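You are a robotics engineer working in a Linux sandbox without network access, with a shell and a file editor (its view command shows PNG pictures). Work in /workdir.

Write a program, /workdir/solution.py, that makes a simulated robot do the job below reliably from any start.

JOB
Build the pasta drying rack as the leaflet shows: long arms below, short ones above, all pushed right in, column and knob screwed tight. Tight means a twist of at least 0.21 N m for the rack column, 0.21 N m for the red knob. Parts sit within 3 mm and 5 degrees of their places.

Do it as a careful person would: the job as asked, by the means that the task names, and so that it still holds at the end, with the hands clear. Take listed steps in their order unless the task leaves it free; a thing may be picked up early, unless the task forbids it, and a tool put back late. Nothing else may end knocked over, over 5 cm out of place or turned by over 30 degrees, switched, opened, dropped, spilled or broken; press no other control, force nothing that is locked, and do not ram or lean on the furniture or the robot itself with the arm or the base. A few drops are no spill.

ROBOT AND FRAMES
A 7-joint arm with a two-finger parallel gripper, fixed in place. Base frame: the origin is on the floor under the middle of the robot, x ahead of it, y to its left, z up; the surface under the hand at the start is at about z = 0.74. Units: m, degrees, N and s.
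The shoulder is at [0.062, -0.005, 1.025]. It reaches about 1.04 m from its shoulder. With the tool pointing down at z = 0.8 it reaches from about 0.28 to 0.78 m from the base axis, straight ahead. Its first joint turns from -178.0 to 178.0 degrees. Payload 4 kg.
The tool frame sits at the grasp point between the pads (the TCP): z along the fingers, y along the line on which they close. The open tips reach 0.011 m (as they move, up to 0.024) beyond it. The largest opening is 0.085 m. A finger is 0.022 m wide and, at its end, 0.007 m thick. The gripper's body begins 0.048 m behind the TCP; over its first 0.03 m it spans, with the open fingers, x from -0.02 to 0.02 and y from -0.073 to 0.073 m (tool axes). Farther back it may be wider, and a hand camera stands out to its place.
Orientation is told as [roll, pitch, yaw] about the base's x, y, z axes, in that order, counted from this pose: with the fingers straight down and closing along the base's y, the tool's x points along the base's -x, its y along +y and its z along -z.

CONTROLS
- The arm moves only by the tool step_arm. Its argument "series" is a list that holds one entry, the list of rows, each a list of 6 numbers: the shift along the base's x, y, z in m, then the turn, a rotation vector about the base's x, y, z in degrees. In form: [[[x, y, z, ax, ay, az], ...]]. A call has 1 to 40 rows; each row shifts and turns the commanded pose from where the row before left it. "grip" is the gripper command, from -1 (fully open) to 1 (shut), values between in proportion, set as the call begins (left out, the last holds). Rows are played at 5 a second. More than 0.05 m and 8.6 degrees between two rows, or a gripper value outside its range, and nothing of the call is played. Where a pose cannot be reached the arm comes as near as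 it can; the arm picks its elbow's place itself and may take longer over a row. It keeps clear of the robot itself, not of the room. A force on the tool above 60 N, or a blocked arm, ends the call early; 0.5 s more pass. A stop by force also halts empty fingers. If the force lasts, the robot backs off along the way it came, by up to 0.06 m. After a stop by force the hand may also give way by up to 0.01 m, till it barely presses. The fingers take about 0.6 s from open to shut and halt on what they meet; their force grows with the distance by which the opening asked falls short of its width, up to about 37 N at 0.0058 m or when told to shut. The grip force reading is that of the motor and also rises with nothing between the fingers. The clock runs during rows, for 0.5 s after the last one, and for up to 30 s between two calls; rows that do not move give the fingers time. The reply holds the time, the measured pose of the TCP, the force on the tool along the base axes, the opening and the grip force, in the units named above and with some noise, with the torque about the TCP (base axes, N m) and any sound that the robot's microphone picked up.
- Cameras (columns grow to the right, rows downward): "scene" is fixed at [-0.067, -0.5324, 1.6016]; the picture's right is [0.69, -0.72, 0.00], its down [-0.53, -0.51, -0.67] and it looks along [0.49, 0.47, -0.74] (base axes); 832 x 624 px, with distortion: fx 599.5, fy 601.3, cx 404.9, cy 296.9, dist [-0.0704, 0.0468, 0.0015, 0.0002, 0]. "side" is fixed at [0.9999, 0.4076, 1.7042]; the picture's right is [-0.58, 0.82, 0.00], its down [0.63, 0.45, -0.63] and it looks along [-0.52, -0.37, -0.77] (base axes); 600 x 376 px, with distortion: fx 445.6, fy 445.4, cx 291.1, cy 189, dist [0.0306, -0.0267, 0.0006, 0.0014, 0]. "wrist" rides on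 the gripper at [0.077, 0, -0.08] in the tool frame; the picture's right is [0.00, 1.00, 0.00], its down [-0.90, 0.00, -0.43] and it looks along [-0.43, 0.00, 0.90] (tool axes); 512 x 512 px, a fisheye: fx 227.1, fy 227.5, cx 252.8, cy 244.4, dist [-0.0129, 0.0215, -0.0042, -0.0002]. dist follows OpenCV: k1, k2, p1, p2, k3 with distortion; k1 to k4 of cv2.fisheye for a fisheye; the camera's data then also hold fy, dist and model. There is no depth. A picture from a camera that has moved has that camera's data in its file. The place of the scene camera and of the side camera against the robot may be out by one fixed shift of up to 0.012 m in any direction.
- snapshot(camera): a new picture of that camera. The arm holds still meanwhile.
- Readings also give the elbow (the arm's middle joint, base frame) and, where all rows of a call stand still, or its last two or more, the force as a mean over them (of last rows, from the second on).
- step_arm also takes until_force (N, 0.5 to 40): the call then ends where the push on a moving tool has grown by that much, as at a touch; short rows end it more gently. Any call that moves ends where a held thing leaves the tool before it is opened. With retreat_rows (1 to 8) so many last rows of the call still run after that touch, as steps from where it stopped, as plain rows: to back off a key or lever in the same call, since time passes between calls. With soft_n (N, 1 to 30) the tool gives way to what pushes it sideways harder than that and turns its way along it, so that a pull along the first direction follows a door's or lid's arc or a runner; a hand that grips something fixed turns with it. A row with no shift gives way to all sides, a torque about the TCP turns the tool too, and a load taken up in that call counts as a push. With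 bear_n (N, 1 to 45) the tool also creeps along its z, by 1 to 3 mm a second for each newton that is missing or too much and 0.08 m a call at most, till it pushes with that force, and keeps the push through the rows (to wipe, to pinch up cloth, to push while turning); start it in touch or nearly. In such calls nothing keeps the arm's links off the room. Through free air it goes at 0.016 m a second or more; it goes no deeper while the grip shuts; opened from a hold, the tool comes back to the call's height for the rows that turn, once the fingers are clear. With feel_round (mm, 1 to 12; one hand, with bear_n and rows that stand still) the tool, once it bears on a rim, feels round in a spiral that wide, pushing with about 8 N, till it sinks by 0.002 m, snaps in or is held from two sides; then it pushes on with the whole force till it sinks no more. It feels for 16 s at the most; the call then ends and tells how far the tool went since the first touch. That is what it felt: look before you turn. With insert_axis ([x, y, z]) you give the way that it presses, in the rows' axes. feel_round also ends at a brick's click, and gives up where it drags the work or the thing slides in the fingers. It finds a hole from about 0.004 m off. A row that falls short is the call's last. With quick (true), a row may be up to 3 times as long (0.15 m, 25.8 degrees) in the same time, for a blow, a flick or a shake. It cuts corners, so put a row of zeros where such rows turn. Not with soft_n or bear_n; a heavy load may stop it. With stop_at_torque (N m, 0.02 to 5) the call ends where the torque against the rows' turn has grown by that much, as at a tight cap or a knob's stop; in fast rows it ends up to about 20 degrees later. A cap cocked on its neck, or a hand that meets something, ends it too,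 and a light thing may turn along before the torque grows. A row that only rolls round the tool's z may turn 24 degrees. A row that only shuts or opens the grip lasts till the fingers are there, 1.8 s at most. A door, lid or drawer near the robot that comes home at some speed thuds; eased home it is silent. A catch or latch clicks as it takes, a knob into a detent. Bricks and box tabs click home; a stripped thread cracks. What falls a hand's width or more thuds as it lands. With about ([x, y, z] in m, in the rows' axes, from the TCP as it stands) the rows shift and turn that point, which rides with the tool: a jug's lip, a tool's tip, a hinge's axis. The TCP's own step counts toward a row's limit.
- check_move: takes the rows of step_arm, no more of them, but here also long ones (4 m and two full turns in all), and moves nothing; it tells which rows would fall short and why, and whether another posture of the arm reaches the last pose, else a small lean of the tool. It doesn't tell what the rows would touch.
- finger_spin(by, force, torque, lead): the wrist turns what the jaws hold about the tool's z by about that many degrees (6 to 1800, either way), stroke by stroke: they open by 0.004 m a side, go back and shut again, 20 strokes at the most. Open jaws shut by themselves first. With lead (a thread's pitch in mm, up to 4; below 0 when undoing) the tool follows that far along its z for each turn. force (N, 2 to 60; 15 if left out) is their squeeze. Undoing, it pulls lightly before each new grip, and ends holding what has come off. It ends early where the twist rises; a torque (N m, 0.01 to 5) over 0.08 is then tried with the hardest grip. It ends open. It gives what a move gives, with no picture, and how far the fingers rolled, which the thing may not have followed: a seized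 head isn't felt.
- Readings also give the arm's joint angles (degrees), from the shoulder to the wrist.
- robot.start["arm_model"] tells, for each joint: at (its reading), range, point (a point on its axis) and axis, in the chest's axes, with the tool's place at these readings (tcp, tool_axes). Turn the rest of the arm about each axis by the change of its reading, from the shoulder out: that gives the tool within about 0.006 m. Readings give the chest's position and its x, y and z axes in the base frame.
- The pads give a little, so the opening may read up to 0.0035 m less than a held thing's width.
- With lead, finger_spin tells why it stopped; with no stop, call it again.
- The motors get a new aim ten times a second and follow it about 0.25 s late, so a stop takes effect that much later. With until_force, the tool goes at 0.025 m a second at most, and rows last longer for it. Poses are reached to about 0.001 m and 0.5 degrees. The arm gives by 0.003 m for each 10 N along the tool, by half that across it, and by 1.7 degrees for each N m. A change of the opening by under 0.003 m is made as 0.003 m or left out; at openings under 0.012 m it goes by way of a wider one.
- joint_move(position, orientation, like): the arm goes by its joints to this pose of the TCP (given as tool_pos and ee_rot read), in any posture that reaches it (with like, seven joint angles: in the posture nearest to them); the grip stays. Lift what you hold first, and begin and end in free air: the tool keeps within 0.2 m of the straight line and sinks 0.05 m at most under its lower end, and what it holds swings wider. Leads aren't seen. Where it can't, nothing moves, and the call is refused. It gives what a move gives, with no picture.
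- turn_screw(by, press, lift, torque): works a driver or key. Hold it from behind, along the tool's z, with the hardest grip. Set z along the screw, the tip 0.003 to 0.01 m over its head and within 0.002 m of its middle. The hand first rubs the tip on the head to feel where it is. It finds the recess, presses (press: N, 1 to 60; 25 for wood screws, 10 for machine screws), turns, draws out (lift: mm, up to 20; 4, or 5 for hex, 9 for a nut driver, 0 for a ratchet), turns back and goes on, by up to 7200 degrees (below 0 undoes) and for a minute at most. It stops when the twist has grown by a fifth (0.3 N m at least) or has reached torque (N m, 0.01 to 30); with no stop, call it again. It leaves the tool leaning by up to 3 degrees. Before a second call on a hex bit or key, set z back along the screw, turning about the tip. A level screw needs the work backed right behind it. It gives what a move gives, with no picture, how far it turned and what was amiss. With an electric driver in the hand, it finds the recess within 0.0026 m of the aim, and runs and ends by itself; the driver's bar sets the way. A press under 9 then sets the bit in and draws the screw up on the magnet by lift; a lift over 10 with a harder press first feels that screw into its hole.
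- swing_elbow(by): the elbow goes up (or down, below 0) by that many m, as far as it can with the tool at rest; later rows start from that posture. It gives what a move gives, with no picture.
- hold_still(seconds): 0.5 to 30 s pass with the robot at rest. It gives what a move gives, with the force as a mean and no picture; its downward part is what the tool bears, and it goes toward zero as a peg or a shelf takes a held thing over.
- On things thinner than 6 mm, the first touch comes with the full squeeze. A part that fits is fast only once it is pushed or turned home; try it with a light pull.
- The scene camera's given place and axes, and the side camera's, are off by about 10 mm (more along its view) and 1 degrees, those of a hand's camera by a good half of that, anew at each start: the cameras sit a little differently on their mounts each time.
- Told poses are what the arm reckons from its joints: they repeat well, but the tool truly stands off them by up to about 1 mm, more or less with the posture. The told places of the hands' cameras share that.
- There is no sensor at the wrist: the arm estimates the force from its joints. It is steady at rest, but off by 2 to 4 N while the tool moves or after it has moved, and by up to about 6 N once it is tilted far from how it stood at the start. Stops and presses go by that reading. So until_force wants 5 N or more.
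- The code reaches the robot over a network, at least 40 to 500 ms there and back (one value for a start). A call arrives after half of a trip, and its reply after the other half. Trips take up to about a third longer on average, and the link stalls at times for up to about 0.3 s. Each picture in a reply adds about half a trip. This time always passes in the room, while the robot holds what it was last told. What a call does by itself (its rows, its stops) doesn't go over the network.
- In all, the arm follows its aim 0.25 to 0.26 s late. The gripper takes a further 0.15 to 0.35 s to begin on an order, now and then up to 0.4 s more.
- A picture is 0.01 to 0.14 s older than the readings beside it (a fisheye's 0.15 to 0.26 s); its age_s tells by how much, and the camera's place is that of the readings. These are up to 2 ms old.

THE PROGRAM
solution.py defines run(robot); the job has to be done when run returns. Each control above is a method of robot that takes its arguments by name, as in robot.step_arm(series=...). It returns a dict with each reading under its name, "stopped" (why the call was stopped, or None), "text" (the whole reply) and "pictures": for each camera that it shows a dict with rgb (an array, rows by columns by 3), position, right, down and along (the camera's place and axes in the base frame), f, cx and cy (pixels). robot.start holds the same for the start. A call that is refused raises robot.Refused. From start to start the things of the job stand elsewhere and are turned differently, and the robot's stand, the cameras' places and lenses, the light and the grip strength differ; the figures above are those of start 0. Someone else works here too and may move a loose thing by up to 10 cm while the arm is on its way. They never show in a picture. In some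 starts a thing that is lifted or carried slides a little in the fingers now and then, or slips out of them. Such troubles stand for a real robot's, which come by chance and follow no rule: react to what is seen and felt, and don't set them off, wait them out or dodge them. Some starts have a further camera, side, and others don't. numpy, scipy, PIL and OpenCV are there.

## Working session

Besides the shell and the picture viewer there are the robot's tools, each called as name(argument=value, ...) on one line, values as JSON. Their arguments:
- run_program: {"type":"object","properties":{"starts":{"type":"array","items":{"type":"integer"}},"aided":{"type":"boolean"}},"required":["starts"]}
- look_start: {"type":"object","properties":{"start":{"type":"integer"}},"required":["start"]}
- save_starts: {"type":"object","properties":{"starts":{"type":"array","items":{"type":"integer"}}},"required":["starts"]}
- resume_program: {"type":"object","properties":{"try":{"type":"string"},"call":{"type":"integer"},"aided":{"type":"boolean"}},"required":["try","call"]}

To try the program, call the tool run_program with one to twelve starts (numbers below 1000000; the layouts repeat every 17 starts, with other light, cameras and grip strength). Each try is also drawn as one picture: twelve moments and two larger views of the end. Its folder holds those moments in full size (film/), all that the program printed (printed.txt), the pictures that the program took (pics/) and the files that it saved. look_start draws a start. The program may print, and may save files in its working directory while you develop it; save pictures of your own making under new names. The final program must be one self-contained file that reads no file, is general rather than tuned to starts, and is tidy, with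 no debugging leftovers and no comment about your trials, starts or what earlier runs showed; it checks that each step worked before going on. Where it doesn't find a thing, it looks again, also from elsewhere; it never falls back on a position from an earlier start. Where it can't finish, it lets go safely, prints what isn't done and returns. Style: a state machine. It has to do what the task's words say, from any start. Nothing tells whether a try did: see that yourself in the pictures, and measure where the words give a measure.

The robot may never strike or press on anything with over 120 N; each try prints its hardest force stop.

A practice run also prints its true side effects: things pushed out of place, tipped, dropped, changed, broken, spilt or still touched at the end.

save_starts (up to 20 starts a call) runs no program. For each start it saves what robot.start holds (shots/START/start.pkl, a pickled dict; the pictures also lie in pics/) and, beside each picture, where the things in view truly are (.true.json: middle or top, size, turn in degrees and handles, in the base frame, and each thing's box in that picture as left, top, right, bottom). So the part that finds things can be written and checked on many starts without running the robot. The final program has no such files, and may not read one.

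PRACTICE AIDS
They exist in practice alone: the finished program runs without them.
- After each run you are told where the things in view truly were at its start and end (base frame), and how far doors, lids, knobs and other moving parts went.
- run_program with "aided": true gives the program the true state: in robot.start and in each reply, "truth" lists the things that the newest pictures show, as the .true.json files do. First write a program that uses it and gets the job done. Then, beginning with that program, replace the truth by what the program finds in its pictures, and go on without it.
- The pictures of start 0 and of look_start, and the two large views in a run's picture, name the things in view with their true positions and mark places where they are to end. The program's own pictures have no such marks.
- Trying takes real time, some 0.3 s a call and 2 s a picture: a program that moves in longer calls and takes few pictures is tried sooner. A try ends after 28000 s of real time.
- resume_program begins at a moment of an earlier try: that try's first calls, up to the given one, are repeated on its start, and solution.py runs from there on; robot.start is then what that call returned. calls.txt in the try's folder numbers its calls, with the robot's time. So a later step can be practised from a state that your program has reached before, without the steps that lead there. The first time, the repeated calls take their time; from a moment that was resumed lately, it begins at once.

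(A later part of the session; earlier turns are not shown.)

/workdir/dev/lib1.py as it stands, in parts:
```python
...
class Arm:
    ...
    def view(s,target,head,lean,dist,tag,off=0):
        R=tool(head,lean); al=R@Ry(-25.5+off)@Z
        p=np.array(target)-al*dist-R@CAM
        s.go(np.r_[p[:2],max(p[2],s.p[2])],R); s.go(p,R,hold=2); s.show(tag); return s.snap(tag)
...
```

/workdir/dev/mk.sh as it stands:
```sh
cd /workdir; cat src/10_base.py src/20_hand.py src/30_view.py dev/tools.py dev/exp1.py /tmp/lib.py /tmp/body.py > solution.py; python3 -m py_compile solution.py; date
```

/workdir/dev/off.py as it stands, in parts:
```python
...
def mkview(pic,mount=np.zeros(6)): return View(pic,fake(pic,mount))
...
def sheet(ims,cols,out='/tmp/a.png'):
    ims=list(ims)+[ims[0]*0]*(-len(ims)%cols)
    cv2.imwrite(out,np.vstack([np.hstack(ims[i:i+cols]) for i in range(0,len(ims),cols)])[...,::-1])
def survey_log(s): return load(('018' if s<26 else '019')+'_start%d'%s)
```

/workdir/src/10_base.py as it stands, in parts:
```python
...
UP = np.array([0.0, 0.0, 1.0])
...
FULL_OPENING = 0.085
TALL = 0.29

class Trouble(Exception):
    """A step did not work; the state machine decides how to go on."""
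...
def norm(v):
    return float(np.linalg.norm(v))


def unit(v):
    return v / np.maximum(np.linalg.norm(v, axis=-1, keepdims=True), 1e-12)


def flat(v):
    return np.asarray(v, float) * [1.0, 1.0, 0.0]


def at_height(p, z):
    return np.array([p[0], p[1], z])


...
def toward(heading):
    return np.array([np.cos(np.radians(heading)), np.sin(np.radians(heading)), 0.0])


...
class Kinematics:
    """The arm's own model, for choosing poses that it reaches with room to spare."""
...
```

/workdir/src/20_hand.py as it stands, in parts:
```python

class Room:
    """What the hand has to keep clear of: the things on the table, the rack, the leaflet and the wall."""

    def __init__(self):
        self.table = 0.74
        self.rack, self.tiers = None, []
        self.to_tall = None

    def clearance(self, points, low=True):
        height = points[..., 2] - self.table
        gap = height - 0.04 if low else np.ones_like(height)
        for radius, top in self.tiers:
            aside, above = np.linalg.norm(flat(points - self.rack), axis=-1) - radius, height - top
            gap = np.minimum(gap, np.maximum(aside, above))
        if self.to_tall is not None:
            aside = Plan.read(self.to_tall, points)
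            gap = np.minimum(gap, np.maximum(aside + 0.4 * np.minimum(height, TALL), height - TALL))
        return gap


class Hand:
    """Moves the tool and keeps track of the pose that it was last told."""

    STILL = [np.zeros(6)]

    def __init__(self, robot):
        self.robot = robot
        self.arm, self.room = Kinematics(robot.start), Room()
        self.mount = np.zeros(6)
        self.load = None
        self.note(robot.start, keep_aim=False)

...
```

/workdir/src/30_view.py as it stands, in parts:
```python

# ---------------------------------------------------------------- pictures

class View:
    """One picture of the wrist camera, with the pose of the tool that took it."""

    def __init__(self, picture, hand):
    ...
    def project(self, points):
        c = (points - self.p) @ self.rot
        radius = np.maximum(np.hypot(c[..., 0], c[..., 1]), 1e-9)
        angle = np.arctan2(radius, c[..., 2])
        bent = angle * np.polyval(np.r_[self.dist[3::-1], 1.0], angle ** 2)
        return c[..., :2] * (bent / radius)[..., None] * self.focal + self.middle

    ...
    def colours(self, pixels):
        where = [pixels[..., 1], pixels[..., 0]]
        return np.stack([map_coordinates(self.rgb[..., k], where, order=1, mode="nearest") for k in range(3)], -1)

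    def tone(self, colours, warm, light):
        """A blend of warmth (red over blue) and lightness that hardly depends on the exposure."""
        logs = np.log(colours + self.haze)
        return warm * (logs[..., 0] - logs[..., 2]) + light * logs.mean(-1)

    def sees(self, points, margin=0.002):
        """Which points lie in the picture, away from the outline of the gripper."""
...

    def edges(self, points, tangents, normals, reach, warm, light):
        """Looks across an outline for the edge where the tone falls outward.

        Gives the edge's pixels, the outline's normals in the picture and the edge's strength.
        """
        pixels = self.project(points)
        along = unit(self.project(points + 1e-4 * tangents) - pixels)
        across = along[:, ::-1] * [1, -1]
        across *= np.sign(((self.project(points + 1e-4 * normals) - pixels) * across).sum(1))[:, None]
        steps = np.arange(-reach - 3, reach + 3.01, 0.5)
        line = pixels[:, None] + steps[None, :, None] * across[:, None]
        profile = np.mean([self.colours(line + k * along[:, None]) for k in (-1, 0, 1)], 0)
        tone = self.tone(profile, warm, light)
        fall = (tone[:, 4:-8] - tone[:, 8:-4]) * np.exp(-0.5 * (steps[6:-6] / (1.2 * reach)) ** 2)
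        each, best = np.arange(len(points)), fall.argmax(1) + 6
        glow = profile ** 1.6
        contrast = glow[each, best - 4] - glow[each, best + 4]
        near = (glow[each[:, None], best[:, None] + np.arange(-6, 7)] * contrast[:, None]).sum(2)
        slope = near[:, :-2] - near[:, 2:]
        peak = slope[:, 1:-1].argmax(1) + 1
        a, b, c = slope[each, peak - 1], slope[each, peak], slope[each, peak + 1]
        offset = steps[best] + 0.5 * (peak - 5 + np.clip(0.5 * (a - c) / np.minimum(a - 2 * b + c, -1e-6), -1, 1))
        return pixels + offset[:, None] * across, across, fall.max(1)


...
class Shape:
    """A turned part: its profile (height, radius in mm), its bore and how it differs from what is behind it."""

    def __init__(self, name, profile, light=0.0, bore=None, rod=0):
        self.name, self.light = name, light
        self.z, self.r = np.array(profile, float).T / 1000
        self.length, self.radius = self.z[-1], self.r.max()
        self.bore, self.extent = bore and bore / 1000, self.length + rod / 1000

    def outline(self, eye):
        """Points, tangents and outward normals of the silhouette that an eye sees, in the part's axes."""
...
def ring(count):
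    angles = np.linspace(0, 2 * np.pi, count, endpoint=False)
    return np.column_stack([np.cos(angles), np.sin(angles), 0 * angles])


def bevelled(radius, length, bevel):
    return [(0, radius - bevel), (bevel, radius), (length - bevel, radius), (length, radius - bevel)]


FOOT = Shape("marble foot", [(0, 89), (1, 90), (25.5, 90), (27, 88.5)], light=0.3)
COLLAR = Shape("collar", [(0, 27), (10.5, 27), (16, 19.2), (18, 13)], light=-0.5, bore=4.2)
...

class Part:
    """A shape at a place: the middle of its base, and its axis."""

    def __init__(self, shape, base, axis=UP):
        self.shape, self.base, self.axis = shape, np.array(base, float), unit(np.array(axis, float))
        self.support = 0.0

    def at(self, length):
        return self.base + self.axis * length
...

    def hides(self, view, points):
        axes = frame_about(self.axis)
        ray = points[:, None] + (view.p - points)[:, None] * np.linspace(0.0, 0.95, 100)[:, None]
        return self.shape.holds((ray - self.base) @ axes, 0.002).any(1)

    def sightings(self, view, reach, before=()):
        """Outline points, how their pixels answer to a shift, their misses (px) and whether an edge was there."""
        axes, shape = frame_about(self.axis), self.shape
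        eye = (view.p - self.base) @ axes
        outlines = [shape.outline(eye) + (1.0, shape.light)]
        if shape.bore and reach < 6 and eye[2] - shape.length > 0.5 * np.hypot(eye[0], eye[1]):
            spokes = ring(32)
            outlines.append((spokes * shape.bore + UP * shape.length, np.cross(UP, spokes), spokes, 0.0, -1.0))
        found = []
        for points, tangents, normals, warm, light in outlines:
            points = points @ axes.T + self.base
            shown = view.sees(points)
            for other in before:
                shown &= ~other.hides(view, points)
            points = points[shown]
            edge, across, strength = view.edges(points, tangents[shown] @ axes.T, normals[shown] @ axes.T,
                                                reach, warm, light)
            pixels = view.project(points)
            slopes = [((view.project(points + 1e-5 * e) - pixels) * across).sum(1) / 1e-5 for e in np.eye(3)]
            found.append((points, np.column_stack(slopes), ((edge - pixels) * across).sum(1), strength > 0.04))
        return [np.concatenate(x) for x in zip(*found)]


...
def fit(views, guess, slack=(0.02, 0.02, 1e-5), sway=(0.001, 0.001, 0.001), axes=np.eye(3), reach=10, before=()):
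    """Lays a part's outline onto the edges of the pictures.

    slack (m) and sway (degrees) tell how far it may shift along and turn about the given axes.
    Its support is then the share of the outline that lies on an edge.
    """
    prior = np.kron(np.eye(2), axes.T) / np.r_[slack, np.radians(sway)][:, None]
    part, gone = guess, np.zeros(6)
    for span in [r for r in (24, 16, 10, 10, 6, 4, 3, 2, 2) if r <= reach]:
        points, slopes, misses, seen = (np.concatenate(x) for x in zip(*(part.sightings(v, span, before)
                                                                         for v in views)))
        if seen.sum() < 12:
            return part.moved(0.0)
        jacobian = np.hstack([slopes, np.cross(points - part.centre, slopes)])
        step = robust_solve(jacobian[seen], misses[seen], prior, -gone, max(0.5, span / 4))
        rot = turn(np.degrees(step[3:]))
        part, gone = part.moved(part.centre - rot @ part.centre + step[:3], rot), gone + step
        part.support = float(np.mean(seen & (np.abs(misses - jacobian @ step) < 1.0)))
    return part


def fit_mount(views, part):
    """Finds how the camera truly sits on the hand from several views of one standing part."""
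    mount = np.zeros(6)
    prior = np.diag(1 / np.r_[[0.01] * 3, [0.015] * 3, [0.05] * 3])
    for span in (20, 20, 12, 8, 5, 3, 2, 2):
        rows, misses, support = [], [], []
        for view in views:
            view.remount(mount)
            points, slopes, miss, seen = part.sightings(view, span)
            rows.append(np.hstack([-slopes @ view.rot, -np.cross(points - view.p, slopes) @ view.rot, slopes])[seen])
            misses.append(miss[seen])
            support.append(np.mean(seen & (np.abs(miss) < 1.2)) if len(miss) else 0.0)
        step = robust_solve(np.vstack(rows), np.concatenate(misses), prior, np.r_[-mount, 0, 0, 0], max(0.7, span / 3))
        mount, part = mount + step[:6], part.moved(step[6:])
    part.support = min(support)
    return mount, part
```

View /tmp/a.png

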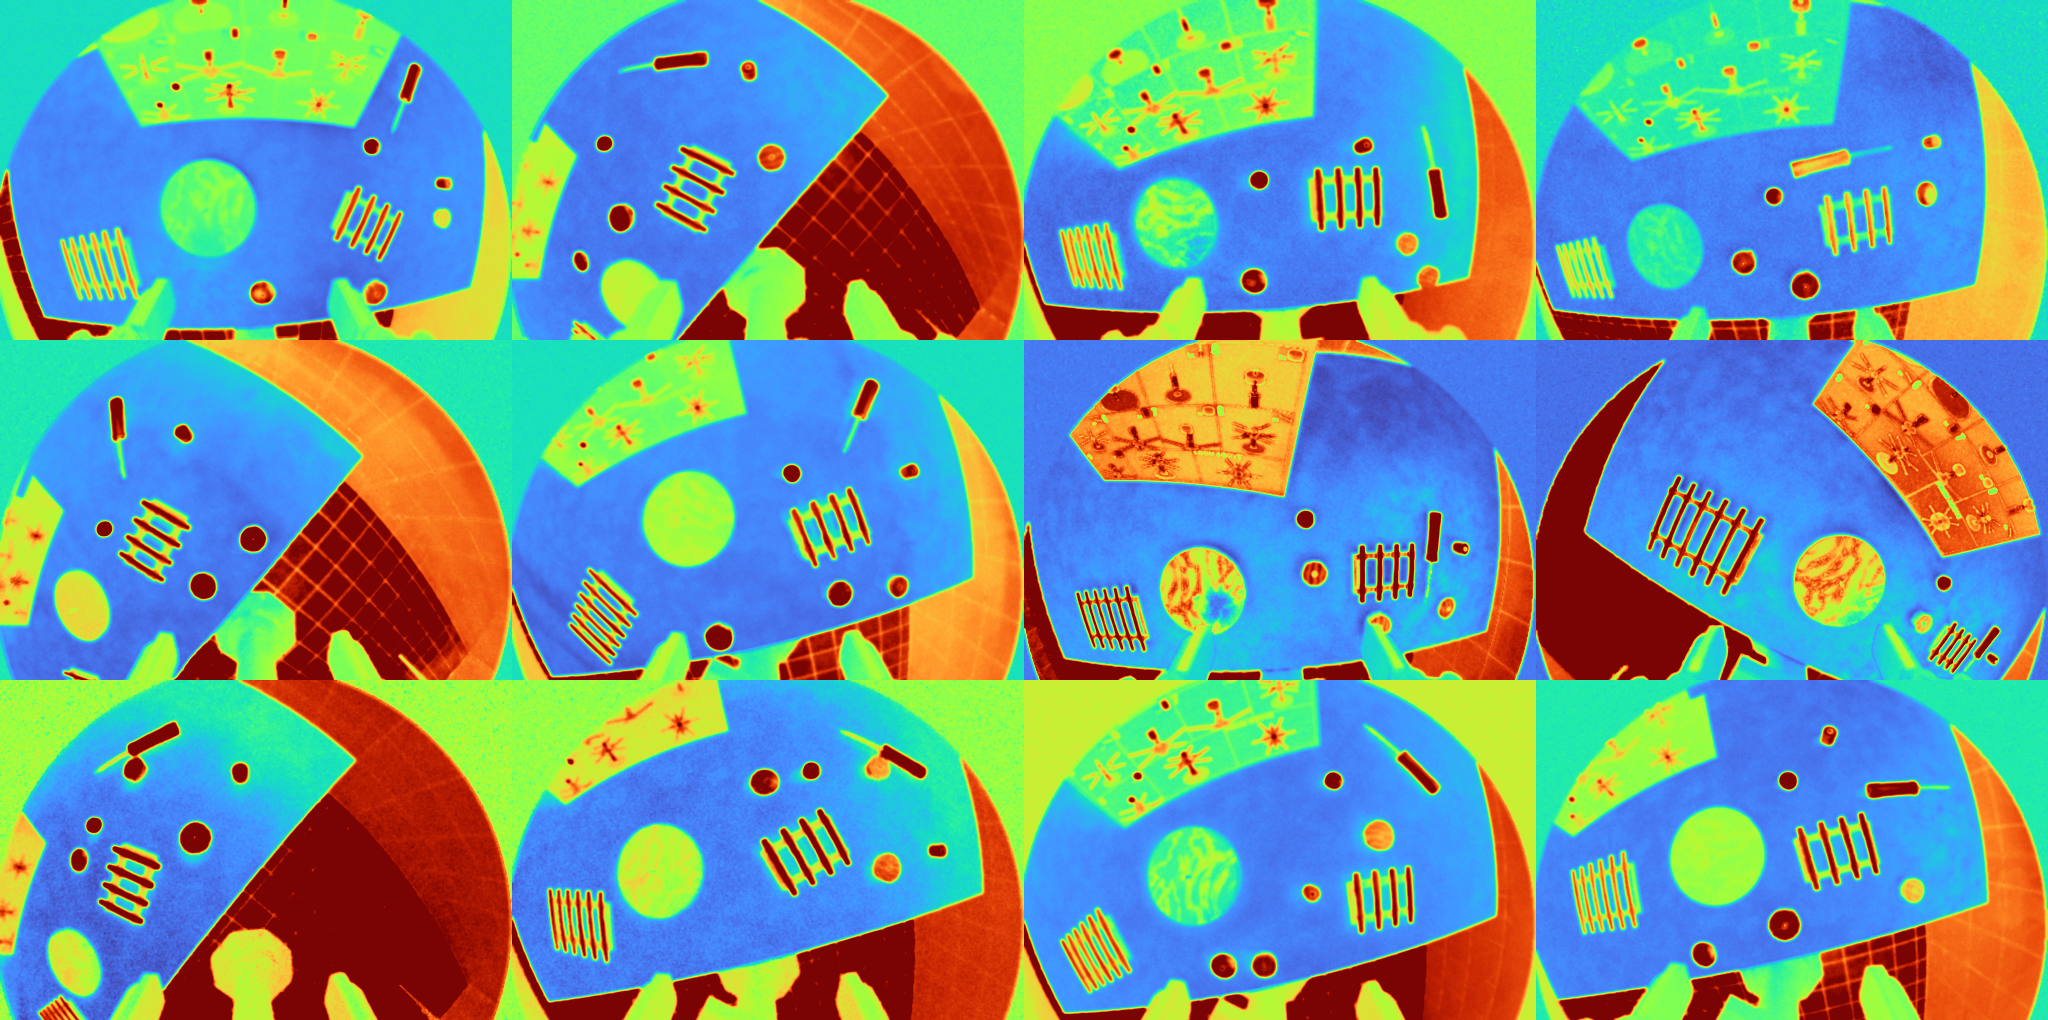

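```bash
cd /workdir && python3 - <<'E'
import re
s=open('src/30_view.py').read()
s=s.replace('''    def tone(self, colours, warm, light):
        """A blend of warmth (red over blue) and lightness that hardly depends on the exposure."""
        logs = np.log(colours + self.haze)
        return warm * (logs[..., 0] - logs[..., 2]) + light * logs.mean(-1)
''','''    def tone(self, colours, blend):
        """A blend of the channels, on a scale on which their differences hardly depend on the exposure."""
        return np.log((colours + self.haze) / (272 - colours)) @ blend
''')
s=s.replace("def edges(self, points, tangents, normals, reach, warm, light):","def edges(self, points, tangents, normals, reach, blend):")
s=s.replace("tone = self.tone(profile, warm, light)","tone = self.tone(profile, blend)")
s=s.replace('''    def __init__(self, name, profile, light=0.0, bore=None, rod=0):
        self.name, self.light = name, light
''','''    def __init__(self, name, profile, blend=WARM, count=1, lies=None, bore=None, rod=0):
        self.name, self.blend, self.count, self.lies = name, blend, count, lies and lies / 1000
''')
s=s.replace('''"""A turned part: its profile (height, radius in mm), its bore and how it differs from what is behind it."""''','''"""A turned part, in mm: its profile (height, radius), the tone that sets it off, and how high its axis lies."""''')
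a=s.index('FOOT = Shape'); b=s.index('class Part:')
s=s[:a]+'''FOOT = Shape("marble foot", [(0, 89), (1, 90), (25.5, 90), (27, 88.5)], WARM + 0.3 * LIGHT)
COLLAR = Shape("collar", [(0, 27), (10.5, 27), (16, 19.2), (18, 13)], WARM - 0.5 * LIGHT, bore=4.2)
COLUMN = Shape("column", [(0, 14), (1, 15), (22, 15), (29, 13.6), (92, 13.6), (98, 14.8), (105, 14.8)],
               lies=15, rod=95)
LARGE_HUB = Shape("large hub", bevelled(29, 24, 1), WARM - 0.5 * LIGHT, bore=5.05)
SLEEVE = Shape("spacer sleeve", bevelled(13.45, 36, 0.5), bore=5.05)
SMALL_HUB = Shape("small hub", bevelled(24, 24, 1), WARM - 0.5 * LIGHT, bore=5.05)
KNOB = Shape("red knob", [(0, 10), (4.5, 10), (4.6, 12.5), (9, 16), (21, 16), (27, 13.2)], RED)
LONG_ARM = Shape("long arm", bevelled(6.05, 165, 1.2), count=6, lies=18)
SHORT_ARM = Shape("short arm", bevelled(6.05, 115, 1.2), count=4, lies=18)
SHAPES = [FOOT, COLLAR, COLUMN, LARGE_HUB, LONG_ARM, SLEEVE, SMALL_HUB, SHORT_ARM, KNOB]


'''+s[b:]
s=s.replace("outlines = [shape.outline(eye) + (1.0, shape.light)]","outlines = [shape.outline(eye) + (shape.blend,)]")
s=s.replace("np.cross(UP, spokes), spokes, 0.0, -1.0))","np.cross(UP, spokes), spokes, -LIGHT))")
s=s.replace("for points, tangents, normals, warm, light in outlines:","for points, tangents, normals, blend in outlines:")
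s=s.replace("""                                                reach, warm, light)""","""                                                reach, blend)""")
s=s.replace("strength > 0.04","strength > 0.08")
s=s.replace('''# ---------------------------------------------------------------- pictures
''','''# ---------------------------------------------------------------- pictures

WARM, RED, LIGHT = np.array([1.0, 0.0, -1.0]), np.array([1.0, -1.5, 0.5]), np.ones(3) / 3

''')
s=s[:s.index('def fit_mount')].rstrip()+'\n'
open('src/30_view.py','w').write(s)
E
cat > src/40_find.py <<'E'


# ---------------------------------------------------------------- finding things

class Plan:
    """A square of a level plane, as a grid of cells."""

    def __init__(self, middle, half, cell):
        self.corner, self.cell = np.array(middle) - [half, half, 0.0], cell
        steps = np.arange(int(2 * half / cell)) * cell
        self.points = self.corner + np.stack(np.meshgrid(steps, steps, 0.0, indexing="ij"), -1)[:, :, 0]

    def read(self, grid, points):
        cells = np.clip(np.rint((points - self.corner) / self.cell).astype(int), 0, len(grid) - 1)
        return grid[cells[..., 0], cells[..., 1]]

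    def tones(self, view, blend):
        return view.tone(view.colours(view.project(self.points)), blend).astype(np.float32)

    def distance_to(self, mask):
        return cv2.distanceTransform((~mask).astype(np.uint8), cv2.DIST_L2, 5) * self.cell


def standing_match(plan, tone, places, view, shape):
    """How much a standing part at each place would stand out from its surroundings."""
    smear = flat(places - view.p)[:, None] * shape.length / 2 / (view.p[2] - places[0, 2])
    spokes = ring(16)
    inner = places[:, None] + spokes * 0.7 * shape.radius
    outer = places[:, None] + spokes * (shape.radius + 0.006) + smear * np.sign((spokes * smear).sum(2, keepdims=True))
    return np.sort(plan.read(tone, inner))[:, 3] - np.sort(plan.read(tone, outer))[:, -5]


def lying_match(plan, tone, places, shape, heading):
    """How much a part lying at each place with this heading would stand out from its surroundings."""
    along, aside = toward(heading), toward(heading + 90)
    spine = np.outer(np.linspace(-1, 1, 9), along) * (shape.length / 2 - 0.007)
    sides = np.vstack([spine + aside * (shape.radius + 0.006), spine - aside * (shape.radius + 0.006)])
    ends = np.outer([-1, 1], along) * (shape.length / 2 + 0.008)
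    inner, sides, ends = (plan.read(tone, places[:, None] + x) for x in (spine, sides, ends))
    return (inner.min(1) + inner.mean(1)) / 2 - np.maximum(np.sort(sides)[:, -6], ends.max(1))


def proposals(view, shape, table, allowed):
    """Places on the table at which the picture may show a part of this shape, the likeliest first."""
    height = table + (shape.lies or shape.length / 2)
    spread = 0.85 * (view.p[2] - height)
    plan = Plan(at_height(view.p, height), spread + 0.1, 0.002)
    tone = cv2.GaussianBlur(plan.tones(view, shape.blend), (0, 0), 0.8)
    places = plan.points[::2, ::2].reshape(-1, 3)
    places = places[(np.linalg.norm(flat(places - view.p), axis=1) < spread) & allowed(places)]
    places = places[view.sees(places)]
    if not len(places):
        return []
    places = places[plan.read(tone, places) > np.percentile(plan.read(tone, places), 30) + 0.15]
    if not len(places):
        return []
    if shape.lies:
        headings = np.arange(0, 180, 3)
        matches = np.array([lying_match(plan, tone, places, shape, heading) for heading in headings])
        match, axes = matches.max(0), np.array([toward(heading) for heading in headings])[matches.argmax(0)]
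    else:
        match, axes = standing_match(plan, tone, places, view, shape), np.tile(UP, (len(places), 1))
    found = []
    while len(found) < shape.count + 4 and match.max() > 0.15:
        best = match.argmax()
        found.append(Part(shape, places[best] - axes[best] * shape.length / 2, axes[best]))
        found[-1].match = match[best]
        match[found[-1].distance(places) < 0.008] = 0
    return found
E
python3 - <<'E'
s=open('/workdir/src/30_view.py').read()
s=s.replace('''    def hides(self, view, points):''','''    def distance(self, points):
        """How far points lie from the part, as seen from above."""
        run = flat(self.axis) * self.shape.extent
        share = np.clip(flat(points - self.base) @ run / (run @ run + 1e-12), 0, 1)
        return np.linalg.norm(flat(points - self.base) - share[..., None] * run, axis=-1) - self.shape.radius

    def hides(self, view, points):''')
open('/workdir/src/30_view.py','w').write(s)
E
cat >> dev/off.py <<'E'
TN={'marble foot':FOOT,'dark foot collar':COLLAR,'large hub':LARGE_HUB,'long rack arm':LONG_ARM,'spacer sleeve':SLEEVE,'small hub':SMALL_HUB,'short rack arm':SHORT_ARM,'rack column':COLUMN}
def tparts(truth):
    out=[]
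    for t in truth:
        sh=TN.get(t['name'])
        if sh is None: continue
        c=np.array(t['centre'])
        if sh is COLUMN: a=toward(t['yaw']); out.append(Part(sh,c-a*0.1,a))
        elif sh.lies: a=toward(t['yaw']+90); out.append(Part(sh,c-a*sh.length/2,a))
        else: out.append(Part(sh,at_height(c,t['foot_top_z'][0])))
    return out
E
cat > /tmp/t.py <<'E'
exec(open('/workdir/dev/off.py').read())
import time
for s in (17,27,31):
    L=survey_log(s); T=tparts(sum([L[k]['truth'] for k in range(5)],[]))
    for k in (2,3):
        v=mkview(L[k]); t0=time.time()
        for sh in SHAPES:
            row=[]
            for p in proposals(v,sh,0.74,lambda P:np.ones(len(P),bool)):
                q=fit([v],p,sway=(.001,.001,5 if sh.lies else .001),reach=6)
                t=min(T,key=lambda t:norm(flat(t.centre-q.centre))); d=norm(flat(t.centre-q.centre))
                row.append('%s m%.2f s%.2f'%(t.shape.name[:7] if d<.02 else '-',p.match,q.support))
            print(s,k,sh.name,row)
        print(time.time()-t0)
E
python3 /tmp/t.py
```

```text
17 2 marble foot ['marble  m0.63 s0.46', 'long ar m0.24 s0.11']
17 2 collar ['- m0.31 s0.45', '- m0.31 s0.49', '- m0.21 s0.28', '- m0.17 s0.29', '- m0.16 s0.33']
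17 2 column ['- m0.69 s0.26', 'long ar m0.50 s0.32', 'long ar m0.48 s0.28', '- m0.48 s0.42', '- m0.47 s0.25']
17 2 large hub ['- m0.32 s0.46', '- m0.23 s0.42', 'long ar m0.21 s0.22', '- m0.21 s0.27', '- m0.20 s0.36']
17 2 long arm ['long ar m0.80 s0.81', 'long ar m0.79 s0.81', 'long ar m0.79 s0.54', 'long ar m0.79 s0.80', 'long ar m0.79 s0.83', 'long ar m0.74 s0.83', '- m0.19 s0.06']
17 2 spacer sleeve ['- m1.06 s0.50', '- m0.96 s0.27', '- m0.77 s0.30', '- m0.68 s0.27', '- m0.64 s0.47']
17 2 small hub ['- m0.47 s0.47', '- m0.47 s0.49', '- m0.30 s0.39', '- m0.20 s0.40']
17 2 short arm ['long ar m0.46 s0.85', 'long ar m0.37 s0.58', 'long ar m0.37 s0.90', 'long ar m0.36 s0.88', 'long ar m0.34 s0.74', 'long ar m0.28 s0.83', '- m0.25 s0.28', '- m0.18 s0.07']
17 2 red knob ['- m0.49 s0.52', '- m0.31 s0.41', '- m0.25 s0.38', '- m0.20 s0.35', '- m0.17 s0.37']
4.868799924850464
17 3 marble foot ['marble  m0.53 s0.51']
17 3 collar ['collar m1.67 s1.00', 'large h m0.45 s0.58', '- m0.38 s0.31', '- m0.19 s0.42', '- m0.16 s0.35']
17 3 column ['short a m1.10 s0.41', 'short a m1.03 s0.47', 'short a m1.02 s0.43', 'short a m0.98 s0.39', '- m0.42 s0.15']
17 3 large hub ['collar m1.71 s0.33', 'large h m0.82 s1.00', '- m0.31 s0.23', 'short a m0.27 s0.30', '- m0.22 s0.46']
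17 3 long arm ['long ar m0.44 s0.88', '- m0.30 s0.53', '- m0.27 s0.44', '- m0.27 s0.15', '- m0.26 s0.57', '- m0.19 s0.19', '- m0.18 s0.06', '- m0.17 s0.10', '- m0.16 s0.11', '- m0.16 s0.14']
17 3 spacer sleeve ['- m2.12 s0.46', '- m0.74 s0.86', '- m0.57 s0.34', '- m0.54 s0.49', '- m0.51 s0.38']
17 3 small hub ['collar m1.72 s0.89', '- m0.72 s0.26', '- m0.42 s0.42', 'large h m0.40 s0.62', '- m0.21 s0.41']
17 3 short arm ['short a m0.99 s0.83', 'short a m0.95 s0.78', 'short a m0.95 s0.68', 'short a m0.73 s0.91', '- m0.36 s0.11', '- m0.31 s0.06', 'long ar m0.28 s0.87', '- m0.26 s0.18']
17 3 red knob ['- m1.37 s1.00', '- m0.27 s0.87', '- m0.17 s0.46', '- m0.15 s0.28', 'collar m0.15 s0.31']
6.40468955039978
27 2 marble foot ['marble  m0.88 s0.59']
27 2 collar ['- m0.52 s0.43', 'small h m0.30 s0.89', '- m0.26 s0.43', '- m0.24 s0.29', '- m0.23 s0.43']
27 2 column ['- m1.13 s0.45', '- m0.99 s0.32', 'long ar m0.97 s0.52', 'long ar m0.84 s0.32', 'long ar m0.79 s0.26']
27 2 large hub ['- m0.52 s0.37', '- m0.43 s0.28', 'small h m0.40 s0.33', '- m0.28 s0.28', 'long ar m0.26 s0.17']
27 2 long arm ['long ar m1.42 s0.88', 'long ar m1.38 s0.80', 'long ar m1.31 s0.51', 'long ar m1.27 s0.88', 'long ar m1.16 s0.75', 'long ar m0.97 s0.81', '- m0.45 s0.47', '- m0.20 s0.07', '- m0.20 s0.15', '- m0.20 s0.21']
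27 2 spacer sleeve ['- m1.30 s0.23', '- m1.08 s0.68', '- m0.94 s0.41', '- m0.84 s0.25', '- m0.79 s0.35']
27 2 small hub ['- m0.60 s0.24', 'small h m0.45 s1.00', '- m0.30 s0.23', '- m0.29 s0.23', '- m0.29 s0.37']
27 2 short arm ['- m0.59 s0.94', '- m0.55 s0.63', 'long ar m0.55 s0.80', '- m0.52 s0.96', '- m0.48 s0.77', 'long ar m0.46 s0.77', '- m0.32 s0.30', '- m0.30 s0.41']
27 2 red knob ['- m0.62 s0.30', '- m0.50 s0.58', '- m0.45 s0.52', '- m0.29 s0.24', '- m0.28 s0.49']
7.467182397842407
27 3 marble foot ['marble  m0.91 s0.56']
27 3 collar ['small h m1.64 s0.54', '- m1.03 s0.43', '- m0.99 s0.40', '- m0.84 s0.30', '- m0.34 s0.45']
27 3 column ['column m1.78 s0.93', 'short a m1.31 s0.40', '- m1.28 s0.40', 'short a m1.23 s0.43', 'short a m1.21 s0.35']
27 3 large hub ['small h m1.61 s0.28', '- m1.08 s0.35', '- m0.86 s0.32', '- m0.66 s0.23', '- m0.34 s0.28']
27 3 long arm ['- m0.61 s0.44', 'short a m0.58 s0.35', '- m0.58 s0.46', '- m0.57 s0.56', '- m0.24 s0.08', '- m0.23 s0.36', '- m0.21 s0.05', '- m0.20 s0.00', 'short a m0.19 s0.19', '- m0.19 s0.07']
27 3 spacer sleeve ['- m2.20 s0.60', '- m1.96 s0.46', '- m1.94 s0.22', 'column m1.83 s0.23', '- m1.80 s0.42']
27 3 small hub ['small h m1.75 s1.00', '- m1.39 s0.42', '- m1.29 s0.37', '- m1.18 s0.34', 'column m1.04 s0.28']
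27 3 short arm ['short a m1.62 s0.61', 'short a m1.50 s0.55', 'short a m1.41 s0.73', 'short a m1.12 s0.87', '- m0.32 s0.11', '- m0.29 s0.14', '- m0.26 s0.06', '- m0.23 s0.34']
27 3 red knob ['- m1.61 s0.94', '- m1.31 s0.81', '- m0.75 s0.60', '- m0.72 s0.53', '- m0.67 s0.31']
6.5891172885894775
31 2 marble foot ['marble  m0.88 s0.99', '- m0.45 s0.39', '- m0.26 s0.28']
31 2 collar ['collar m1.78 s1.00', 'large h m0.94 s0.42', '- m0.48 s0.42', 'small h m0.47 s0.74', '- m0.26 s0.40']
31 2 column ['short a m1.20 s0.35', 'short a m1.20 s0.39', 'short a m1.20 s0.44', 'short a m1.05 s0.42', '- m0.54 s0.19']
31 2 large hub ['collar m1.79 s0.48', 'large h m1.07 s1.00', '- m0.50 s0.15', 'small h m0.46 s0.36', '- m0.27 s0.24']
31 2 long arm ['- m0.32 s0.08', '- m0.29 s0.59', '- m0.27 s0.51', '- m0.25 s0.54', '- m0.24 s0.12', '- m0.23 s0.48', '- m0.23 s0.14', '- m0.22 s0.19', '- m0.21 s0.06', '- m0.21 s0.22']
31 2 spacer sleeve ['- m2.30 s0.44', '- m1.10 s0.19', '- m0.66 s0.46', '- m0.61 s0.55', 'short a m0.49 s0.23']
31 2 small hub ['collar m1.79 s0.61', '- m1.10 s0.24', 'large h m0.69 s0.26', '- m0.50 s0.42', 'small h m0.39 s0.81']
31 2 short arm ['short a m1.33 s0.75', 'short a m1.22 s0.86', 'short a m1.19 s0.77', 'short a m0.95 s0.79', '- m0.38 s0.17', '- m0.36 s0.12', '- m0.29 s0.13', '- m0.25 s0.19']
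31 2 red knob ['- m1.39 s0.93', '- m0.38 s0.26']
9.315222263336182
31 3 marble foot ['- m1.40 s0.47', '- m0.24 s0.28', 'short a m0.18 s0.07']
31 3 collar ['large h m1.85 s0.41', 'small h m1.58 s0.74', 'column m1.36 s0.52', '- m0.62 s0.40', '- m0.58 s0.26']
31 3 column ['column m1.40 s0.67', 'short a m1.27 s0.40', '- m1.24 s0.48', 'short a m1.13 s0.29', 'short a m0.97 s0.30']
31 3 large hub ['large h m2.21 s1.00', 'small h m1.54 s0.42', '- m1.32 s0.27', '- m0.85 s0.24', '- m0.48 s0.34']
31 3 long arm ['- m0.44 s0.08', '- m0.36 s0.09', '- m0.26 s0.45', '- m0.24 s0.32', 'large h m0.23 s0.08', 'short a m0.23 s0.58', '- m0.22 s0.61', '- m0.21 s0.09', '- m0.20 s0.27', '- m0.20 s0.14']
31 3 spacer sleeve ['- m2.73 s0.49', '- m1.86 s0.34', '- m1.82 s0.30', 'column m1.76 s0.19', 'spacer  m1.59 s0.96']
31 3 small hub ['small h m1.65 s1.00', 'column m1.51 s0.50', 'large h m1.44 s0.33', '- m1.02 s0.28', 'column m1.02 s0.26']
31 3 short arm ['short a m1.42 s0.80', 'short a m1.36 s0.89', 'short a m1.22 s0.87', 'short a m1.12 s0.90', '- m0.42 s0.11', '- m0.32 s0.14', '- m0.25 s0.15', '- m0.24 s0.55']
31 3 red knob ['- m1.14 s1.00', 'spacer  m0.34 s0.58', '- m0.33 s0.42', 'column m0.21 s0.28', '- m0.19 s0.39']
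9.24980640411377
```

```bash
cd /workdir && python3 - <<'E'
s=open('src/30_view.py').read()
s=s.replace("part.support = float(np.mean(seen & (np.abs(misses - jacobian @ step) < 1.0)))","part.support = float(np.mean(seen * np.exp(-0.5 * ((misses - jacobian @ step) / 0.8) ** 2)))")
open('src/30_view.py','w').write(s)
E
cat > src/40_find.py <<'E'


# ---------------------------------------------------------------- finding things

class Plan:
    """A square of a level plane, as a grid of cells."""

    def __init__(self, middle, half, cell):
        self.corner, self.cell = np.array(middle) - [half, half, 0.0], cell
        steps = np.arange(int(2 * half / cell)) * cell
        self.points = self.corner + np.stack(np.meshgrid(steps, steps, 0.0, indexing="ij"), -1)[:, :, 0]

    def read(self, grid, points):
        cells = np.clip(np.rint((points - self.corner) / self.cell).astype(int), 0, len(grid) - 1)
        return grid[cells[..., 0], cells[..., 1]]

    def tones(self, view, blend):
        tones = view.tone(view.colours(view.project(self.points)), blend)
        return cv2.GaussianBlur(tones.astype(np.float32), (0, 0), 0.8)

    def distance_to(self, mask):
        return cv2.distanceTransform((~mask).astype(np.uint8), cv2.DIST_L2, 5) * self.cell

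    def bare(self, view):
        """The cells in which a picture shows the table's top: the even areas of the coldest tone."""
        seen = view.sees(self.points, 0.004) & (unit(view.p - self.points)[..., 2] > 0.45)
        tone = np.where(seen, self.tones(view, WARM), np.float32(9))
        even = seen & (tone - cv2.erode(tone, np.ones((9, 9), np.uint8)) < 0.25)
        count, labels = cv2.connectedComponents(even.astype(np.uint8), connectivity=4)
        level = np.percentile(tone[seen], 5)
        return np.isin(labels, [k for k in range(1, count) if np.median(tone[labels == k]) < level + 0.3])


class Room:
    """The table, the loose parts on it, and what the hand has to keep clear of: the rack, the leaflet, the wall."""

    def __init__(self, base):
        self.base, self.table = base, TABLE
        self.plan = Plan(base + [0.3, 0.0, self.table], 1.0, 0.006)
        self.to_tall = self.to_edge = self.to_taken = np.ones(self.plan.points.shape[:2])
        self.parts, self.rack, self.tiers = [], None, []

    def chart(self, views):
        """Maps the table's edge, what is taken up on it, and the big things that stand on it or behind it."""
        plan = self.plan
        bare = np.any([plan.bare(view) for view in views], axis=0)
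        wide = np.argwhere(plan.distance_to(~bare) > 0.03)[:, ::-1]
        if not len(wide):
            raise Trouble("the table is not in sight")
        top = cv2.fillConvexPoly(np.zeros(bare.shape, np.uint8), cv2.convexHull(wide), 1) > 0
        top = plan.distance_to(top) < 0.035
        behind = np.any([plan.read(top, self.base + (plan.points - self.base) * share)
                         for share in np.linspace(0.2, 1, 30)], axis=0)
        tall = plan.distance_to(plan.distance_to(bare | ~behind) > 0.11) < 0.105
        for _ in range(8):
            tall = (plan.distance_to(tall) < 0.01) & behind & ~bare
        self.to_tall, self.to_edge, self.to_taken = (plan.distance_to(x) for x in (tall, ~top, ~bare))

    def usable(self, points):
        return (self.plan.read(self.to_edge, points) > 0) & (self.plan.read(self.to_tall, points) > 0)

    def clearance(self, points, low=True):
        height = points[..., 2] - self.table
        gap = height - 0.04 if low else np.ones_like(height)
        for radius, top in self.tiers:
            aside, above = np.linalg.norm(flat(points - self.rack), axis=-1) - radius, height - top
            gap = np.minimum(gap, np.maximum(aside, above))
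        aside = self.plan.read(self.to_tall, points)
        return np.minimum(gap, np.maximum(aside + 0.4 * np.minimum(height, TALL), height - TALL))


def standing_match(plan, tone, places, view, shape):
    """How much a part standing at each place would stand out from its surroundings."""
    smear = flat(places - view.p)[:, None] * shape.length / 2 / (view.p[2] - places[0, 2])
    spokes = ring(16)
    inner = places[:, None] + spokes * 0.7 * shape.radius
    outer = places[:, None] + spokes * (shape.radius + 0.006) + smear * np.sign((spokes * smear).sum(2, keepdims=True))
    inner, outer = np.sort(plan.read(tone, inner)), np.sort(plan.read(tone, outer))
    return (inner[:, 3] + inner.mean(1) - outer[:, -6] - outer.mean(1)) / 2


def lying_match(plan, tone, places, shape, heading):
    """How much a part lying at each place with this heading would stand out from its surroundings."""
    along, aside = toward(heading), toward(heading + 90)
    spine = np.outer(np.linspace(-1, 1, 9), along) * (shape.length / 2 - 0.007)
    sides = np.vstack([spine + aside * (shape.radius + 0.006), spine - aside * (shape.radius + 0.006)])
    ends = np.outer([-1, 1], along) * (shape.length / 2 + 0.008)
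    inner, sides, ends = (plan.read(tone, places[:, None] + x) for x in (spine, sides, ends))
    return (inner.min(1) + inner.mean(1)) / 2 - np.maximum(np.sort(sides)[:, -6], ends.max(1))


def proposals(view, shape, room, taken):
    """Places on the table at which the picture may show a part of this shape, the likeliest first."""
    height = room.table + (shape.lies or shape.length / 2)
    spread = 1.1 * (view.p[2] - height)
    plan = Plan(at_height(view.p, height), spread + 0.1, 0.002)
    places = plan.points[::2, ::2].reshape(-1, 3)
    places = places[(np.linalg.norm(flat(places - view.p), axis=1) < spread) & room.usable(places)]
    for part in taken:
        places = places[part.distance(places) > 0.006]
    places = places[view.sees(places)]
    if not len(places):
        return []
    tone = plan.tones(view, shape.blend)
    tone = np.clip(tone - np.percentile(plan.read(tone, places), 30), 0.0, 1.2)
    places = places[plan.read(cv2.dilate(tone, np.ones((5, 5), np.uint8)), places) > 0.25]
    if not len(places):
        return []
    if shape.lies:
        headings = np.arange(0, 180, 3)
        matches = np.array([lying_match(plan, tone, places, shape, heading) for heading in headings])
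        match, axes = matches.max(0), np.array([toward(heading) for heading in headings])[matches.argmax(0)]
    else:
        match, axes = standing_match(plan, tone, places, view, shape), np.tile(UP, (len(places), 1))
    found = []
    while len(found) < shape.count + 3 and match.max() > 0.25:
        best = match.argmax()
        found.append(Part(shape, places[best] - axes[best] * shape.length / 2, axes[best]))
        found[-1].match = match[best]
        match[np.linalg.norm(places - places[best], axis=1) < 0.02] = 0
    return found
E
python3 - <<'E'
s=open('/workdir/src/20_hand.py').read()
a=s.index('class Room:'); b=s.index('class Hand:')
s=s[:a]+s[b:]
s=s.replace("self.arm, self.room = Kinematics(robot.start), Room()","self.arm = Kinematics(robot.start)\n        self.room = Room(self.arm.base)")
open('/workdir/src/20_hand.py','w').write(s)
s=open('/workdir/src/10_base.py').read()
s=s.replace("TALL = 0.29","TABLE = 0.74\nTALL = 0.29")
open('/workdir/src/10_base.py','w').write(s)
E
cat > /tmp/t.py <<'E'
exec(open('/workdir/dev/off.py').read())
import time
ims=[]
for s in range(17,34):
    L=survey_log(s); T=tparts(sum([L[k]['truth'] for k in range(5)],[]))
    V=[mkview(L[k]) for k in range(1,5)]; room=Room(np.array([0.062,0,0])); t0=time.time(); room.chart(V)
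    im=np.zeros(room.to_tall.shape+(3,),'uint8'); im[room.to_edge>0]=(90,90,90); im[room.to_taken>0]=(100,150,220); im[room.to_tall==0]+=np.uint8([120,0,0])
    for t in T: 
        c=((t.centre-room.plan.corner)/room.plan.cell).round().astype(int); cv2.circle(im,(c[1],c[0]),1,(255,255,0),-1)
    ims.append(im[::-1,::-1][:250].copy())
print(time.time()-t0)
sheet(ims,6)
E
python3 /tmp/t.py
```

```text
0.9268128871917725
```

View /tmp/a.png

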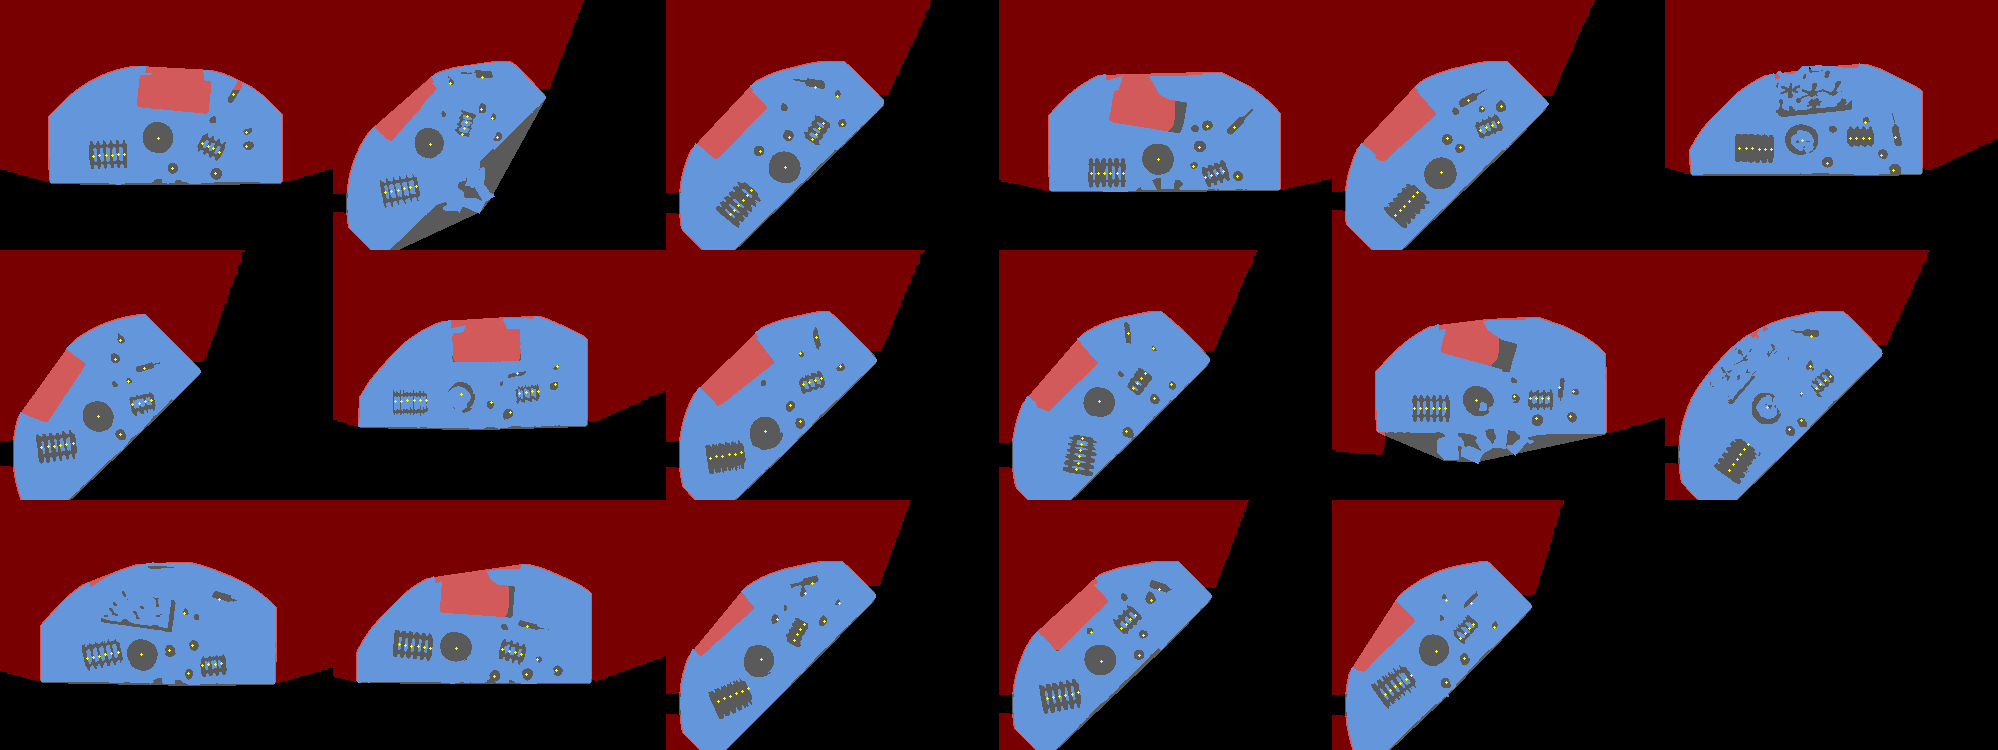

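```bash
cd /workdir && cat > /tmp/t.py <<'E'
exec(open('/workdir/dev/off.py').read())
ims=[]
for s in (18,22,28,29):
    L=survey_log(s); room=Room(np.array([0.062,0,0])); plan=room.plan
    for k in range(1,5):
        view=mkview(L[k])
        seen = view.sees(plan.points, 0.004) & (unit(view.p - plan.points)[..., 2] > 0.45)
        tone = np.where(seen, plan.tones(view, WARM), np.float32(9)); level=np.percentile(tone[seen],5); b=plan.bare(view)
        im=cv2.applyColorMap(np.clip((tone-level+0.1)*250,0,255).astype('uint8'),cv2.COLORMAP_TURBO)[...,::-1].copy(); im[~b]=im[~b]*0.55
        ims.append(cv2.resize(im[::-1,::-1][30:260,20:320],None,fx=1.6,fy=1.6,interpolation=cv2.INTER_NEAREST)); print(s,k,level.round(2),end='; ')
sheet(ims,4)
E
python3 /tmp/t.py
```

```text
18 1 -0.07; 18 2 -0.09; 18 3 -0.14; 18 4 -0.17; 22 1 -0.92; 22 2 -0.78; 22 3 -0.65; 22 4 -0.71; 28 1 -0.83; 28 2 -0.8; 28 3 -0.9; 28 4 -0.78; 29 1 -0.35; 29 2 -0.41; 29 3 -0.42; 29 4 -0.47; 
```

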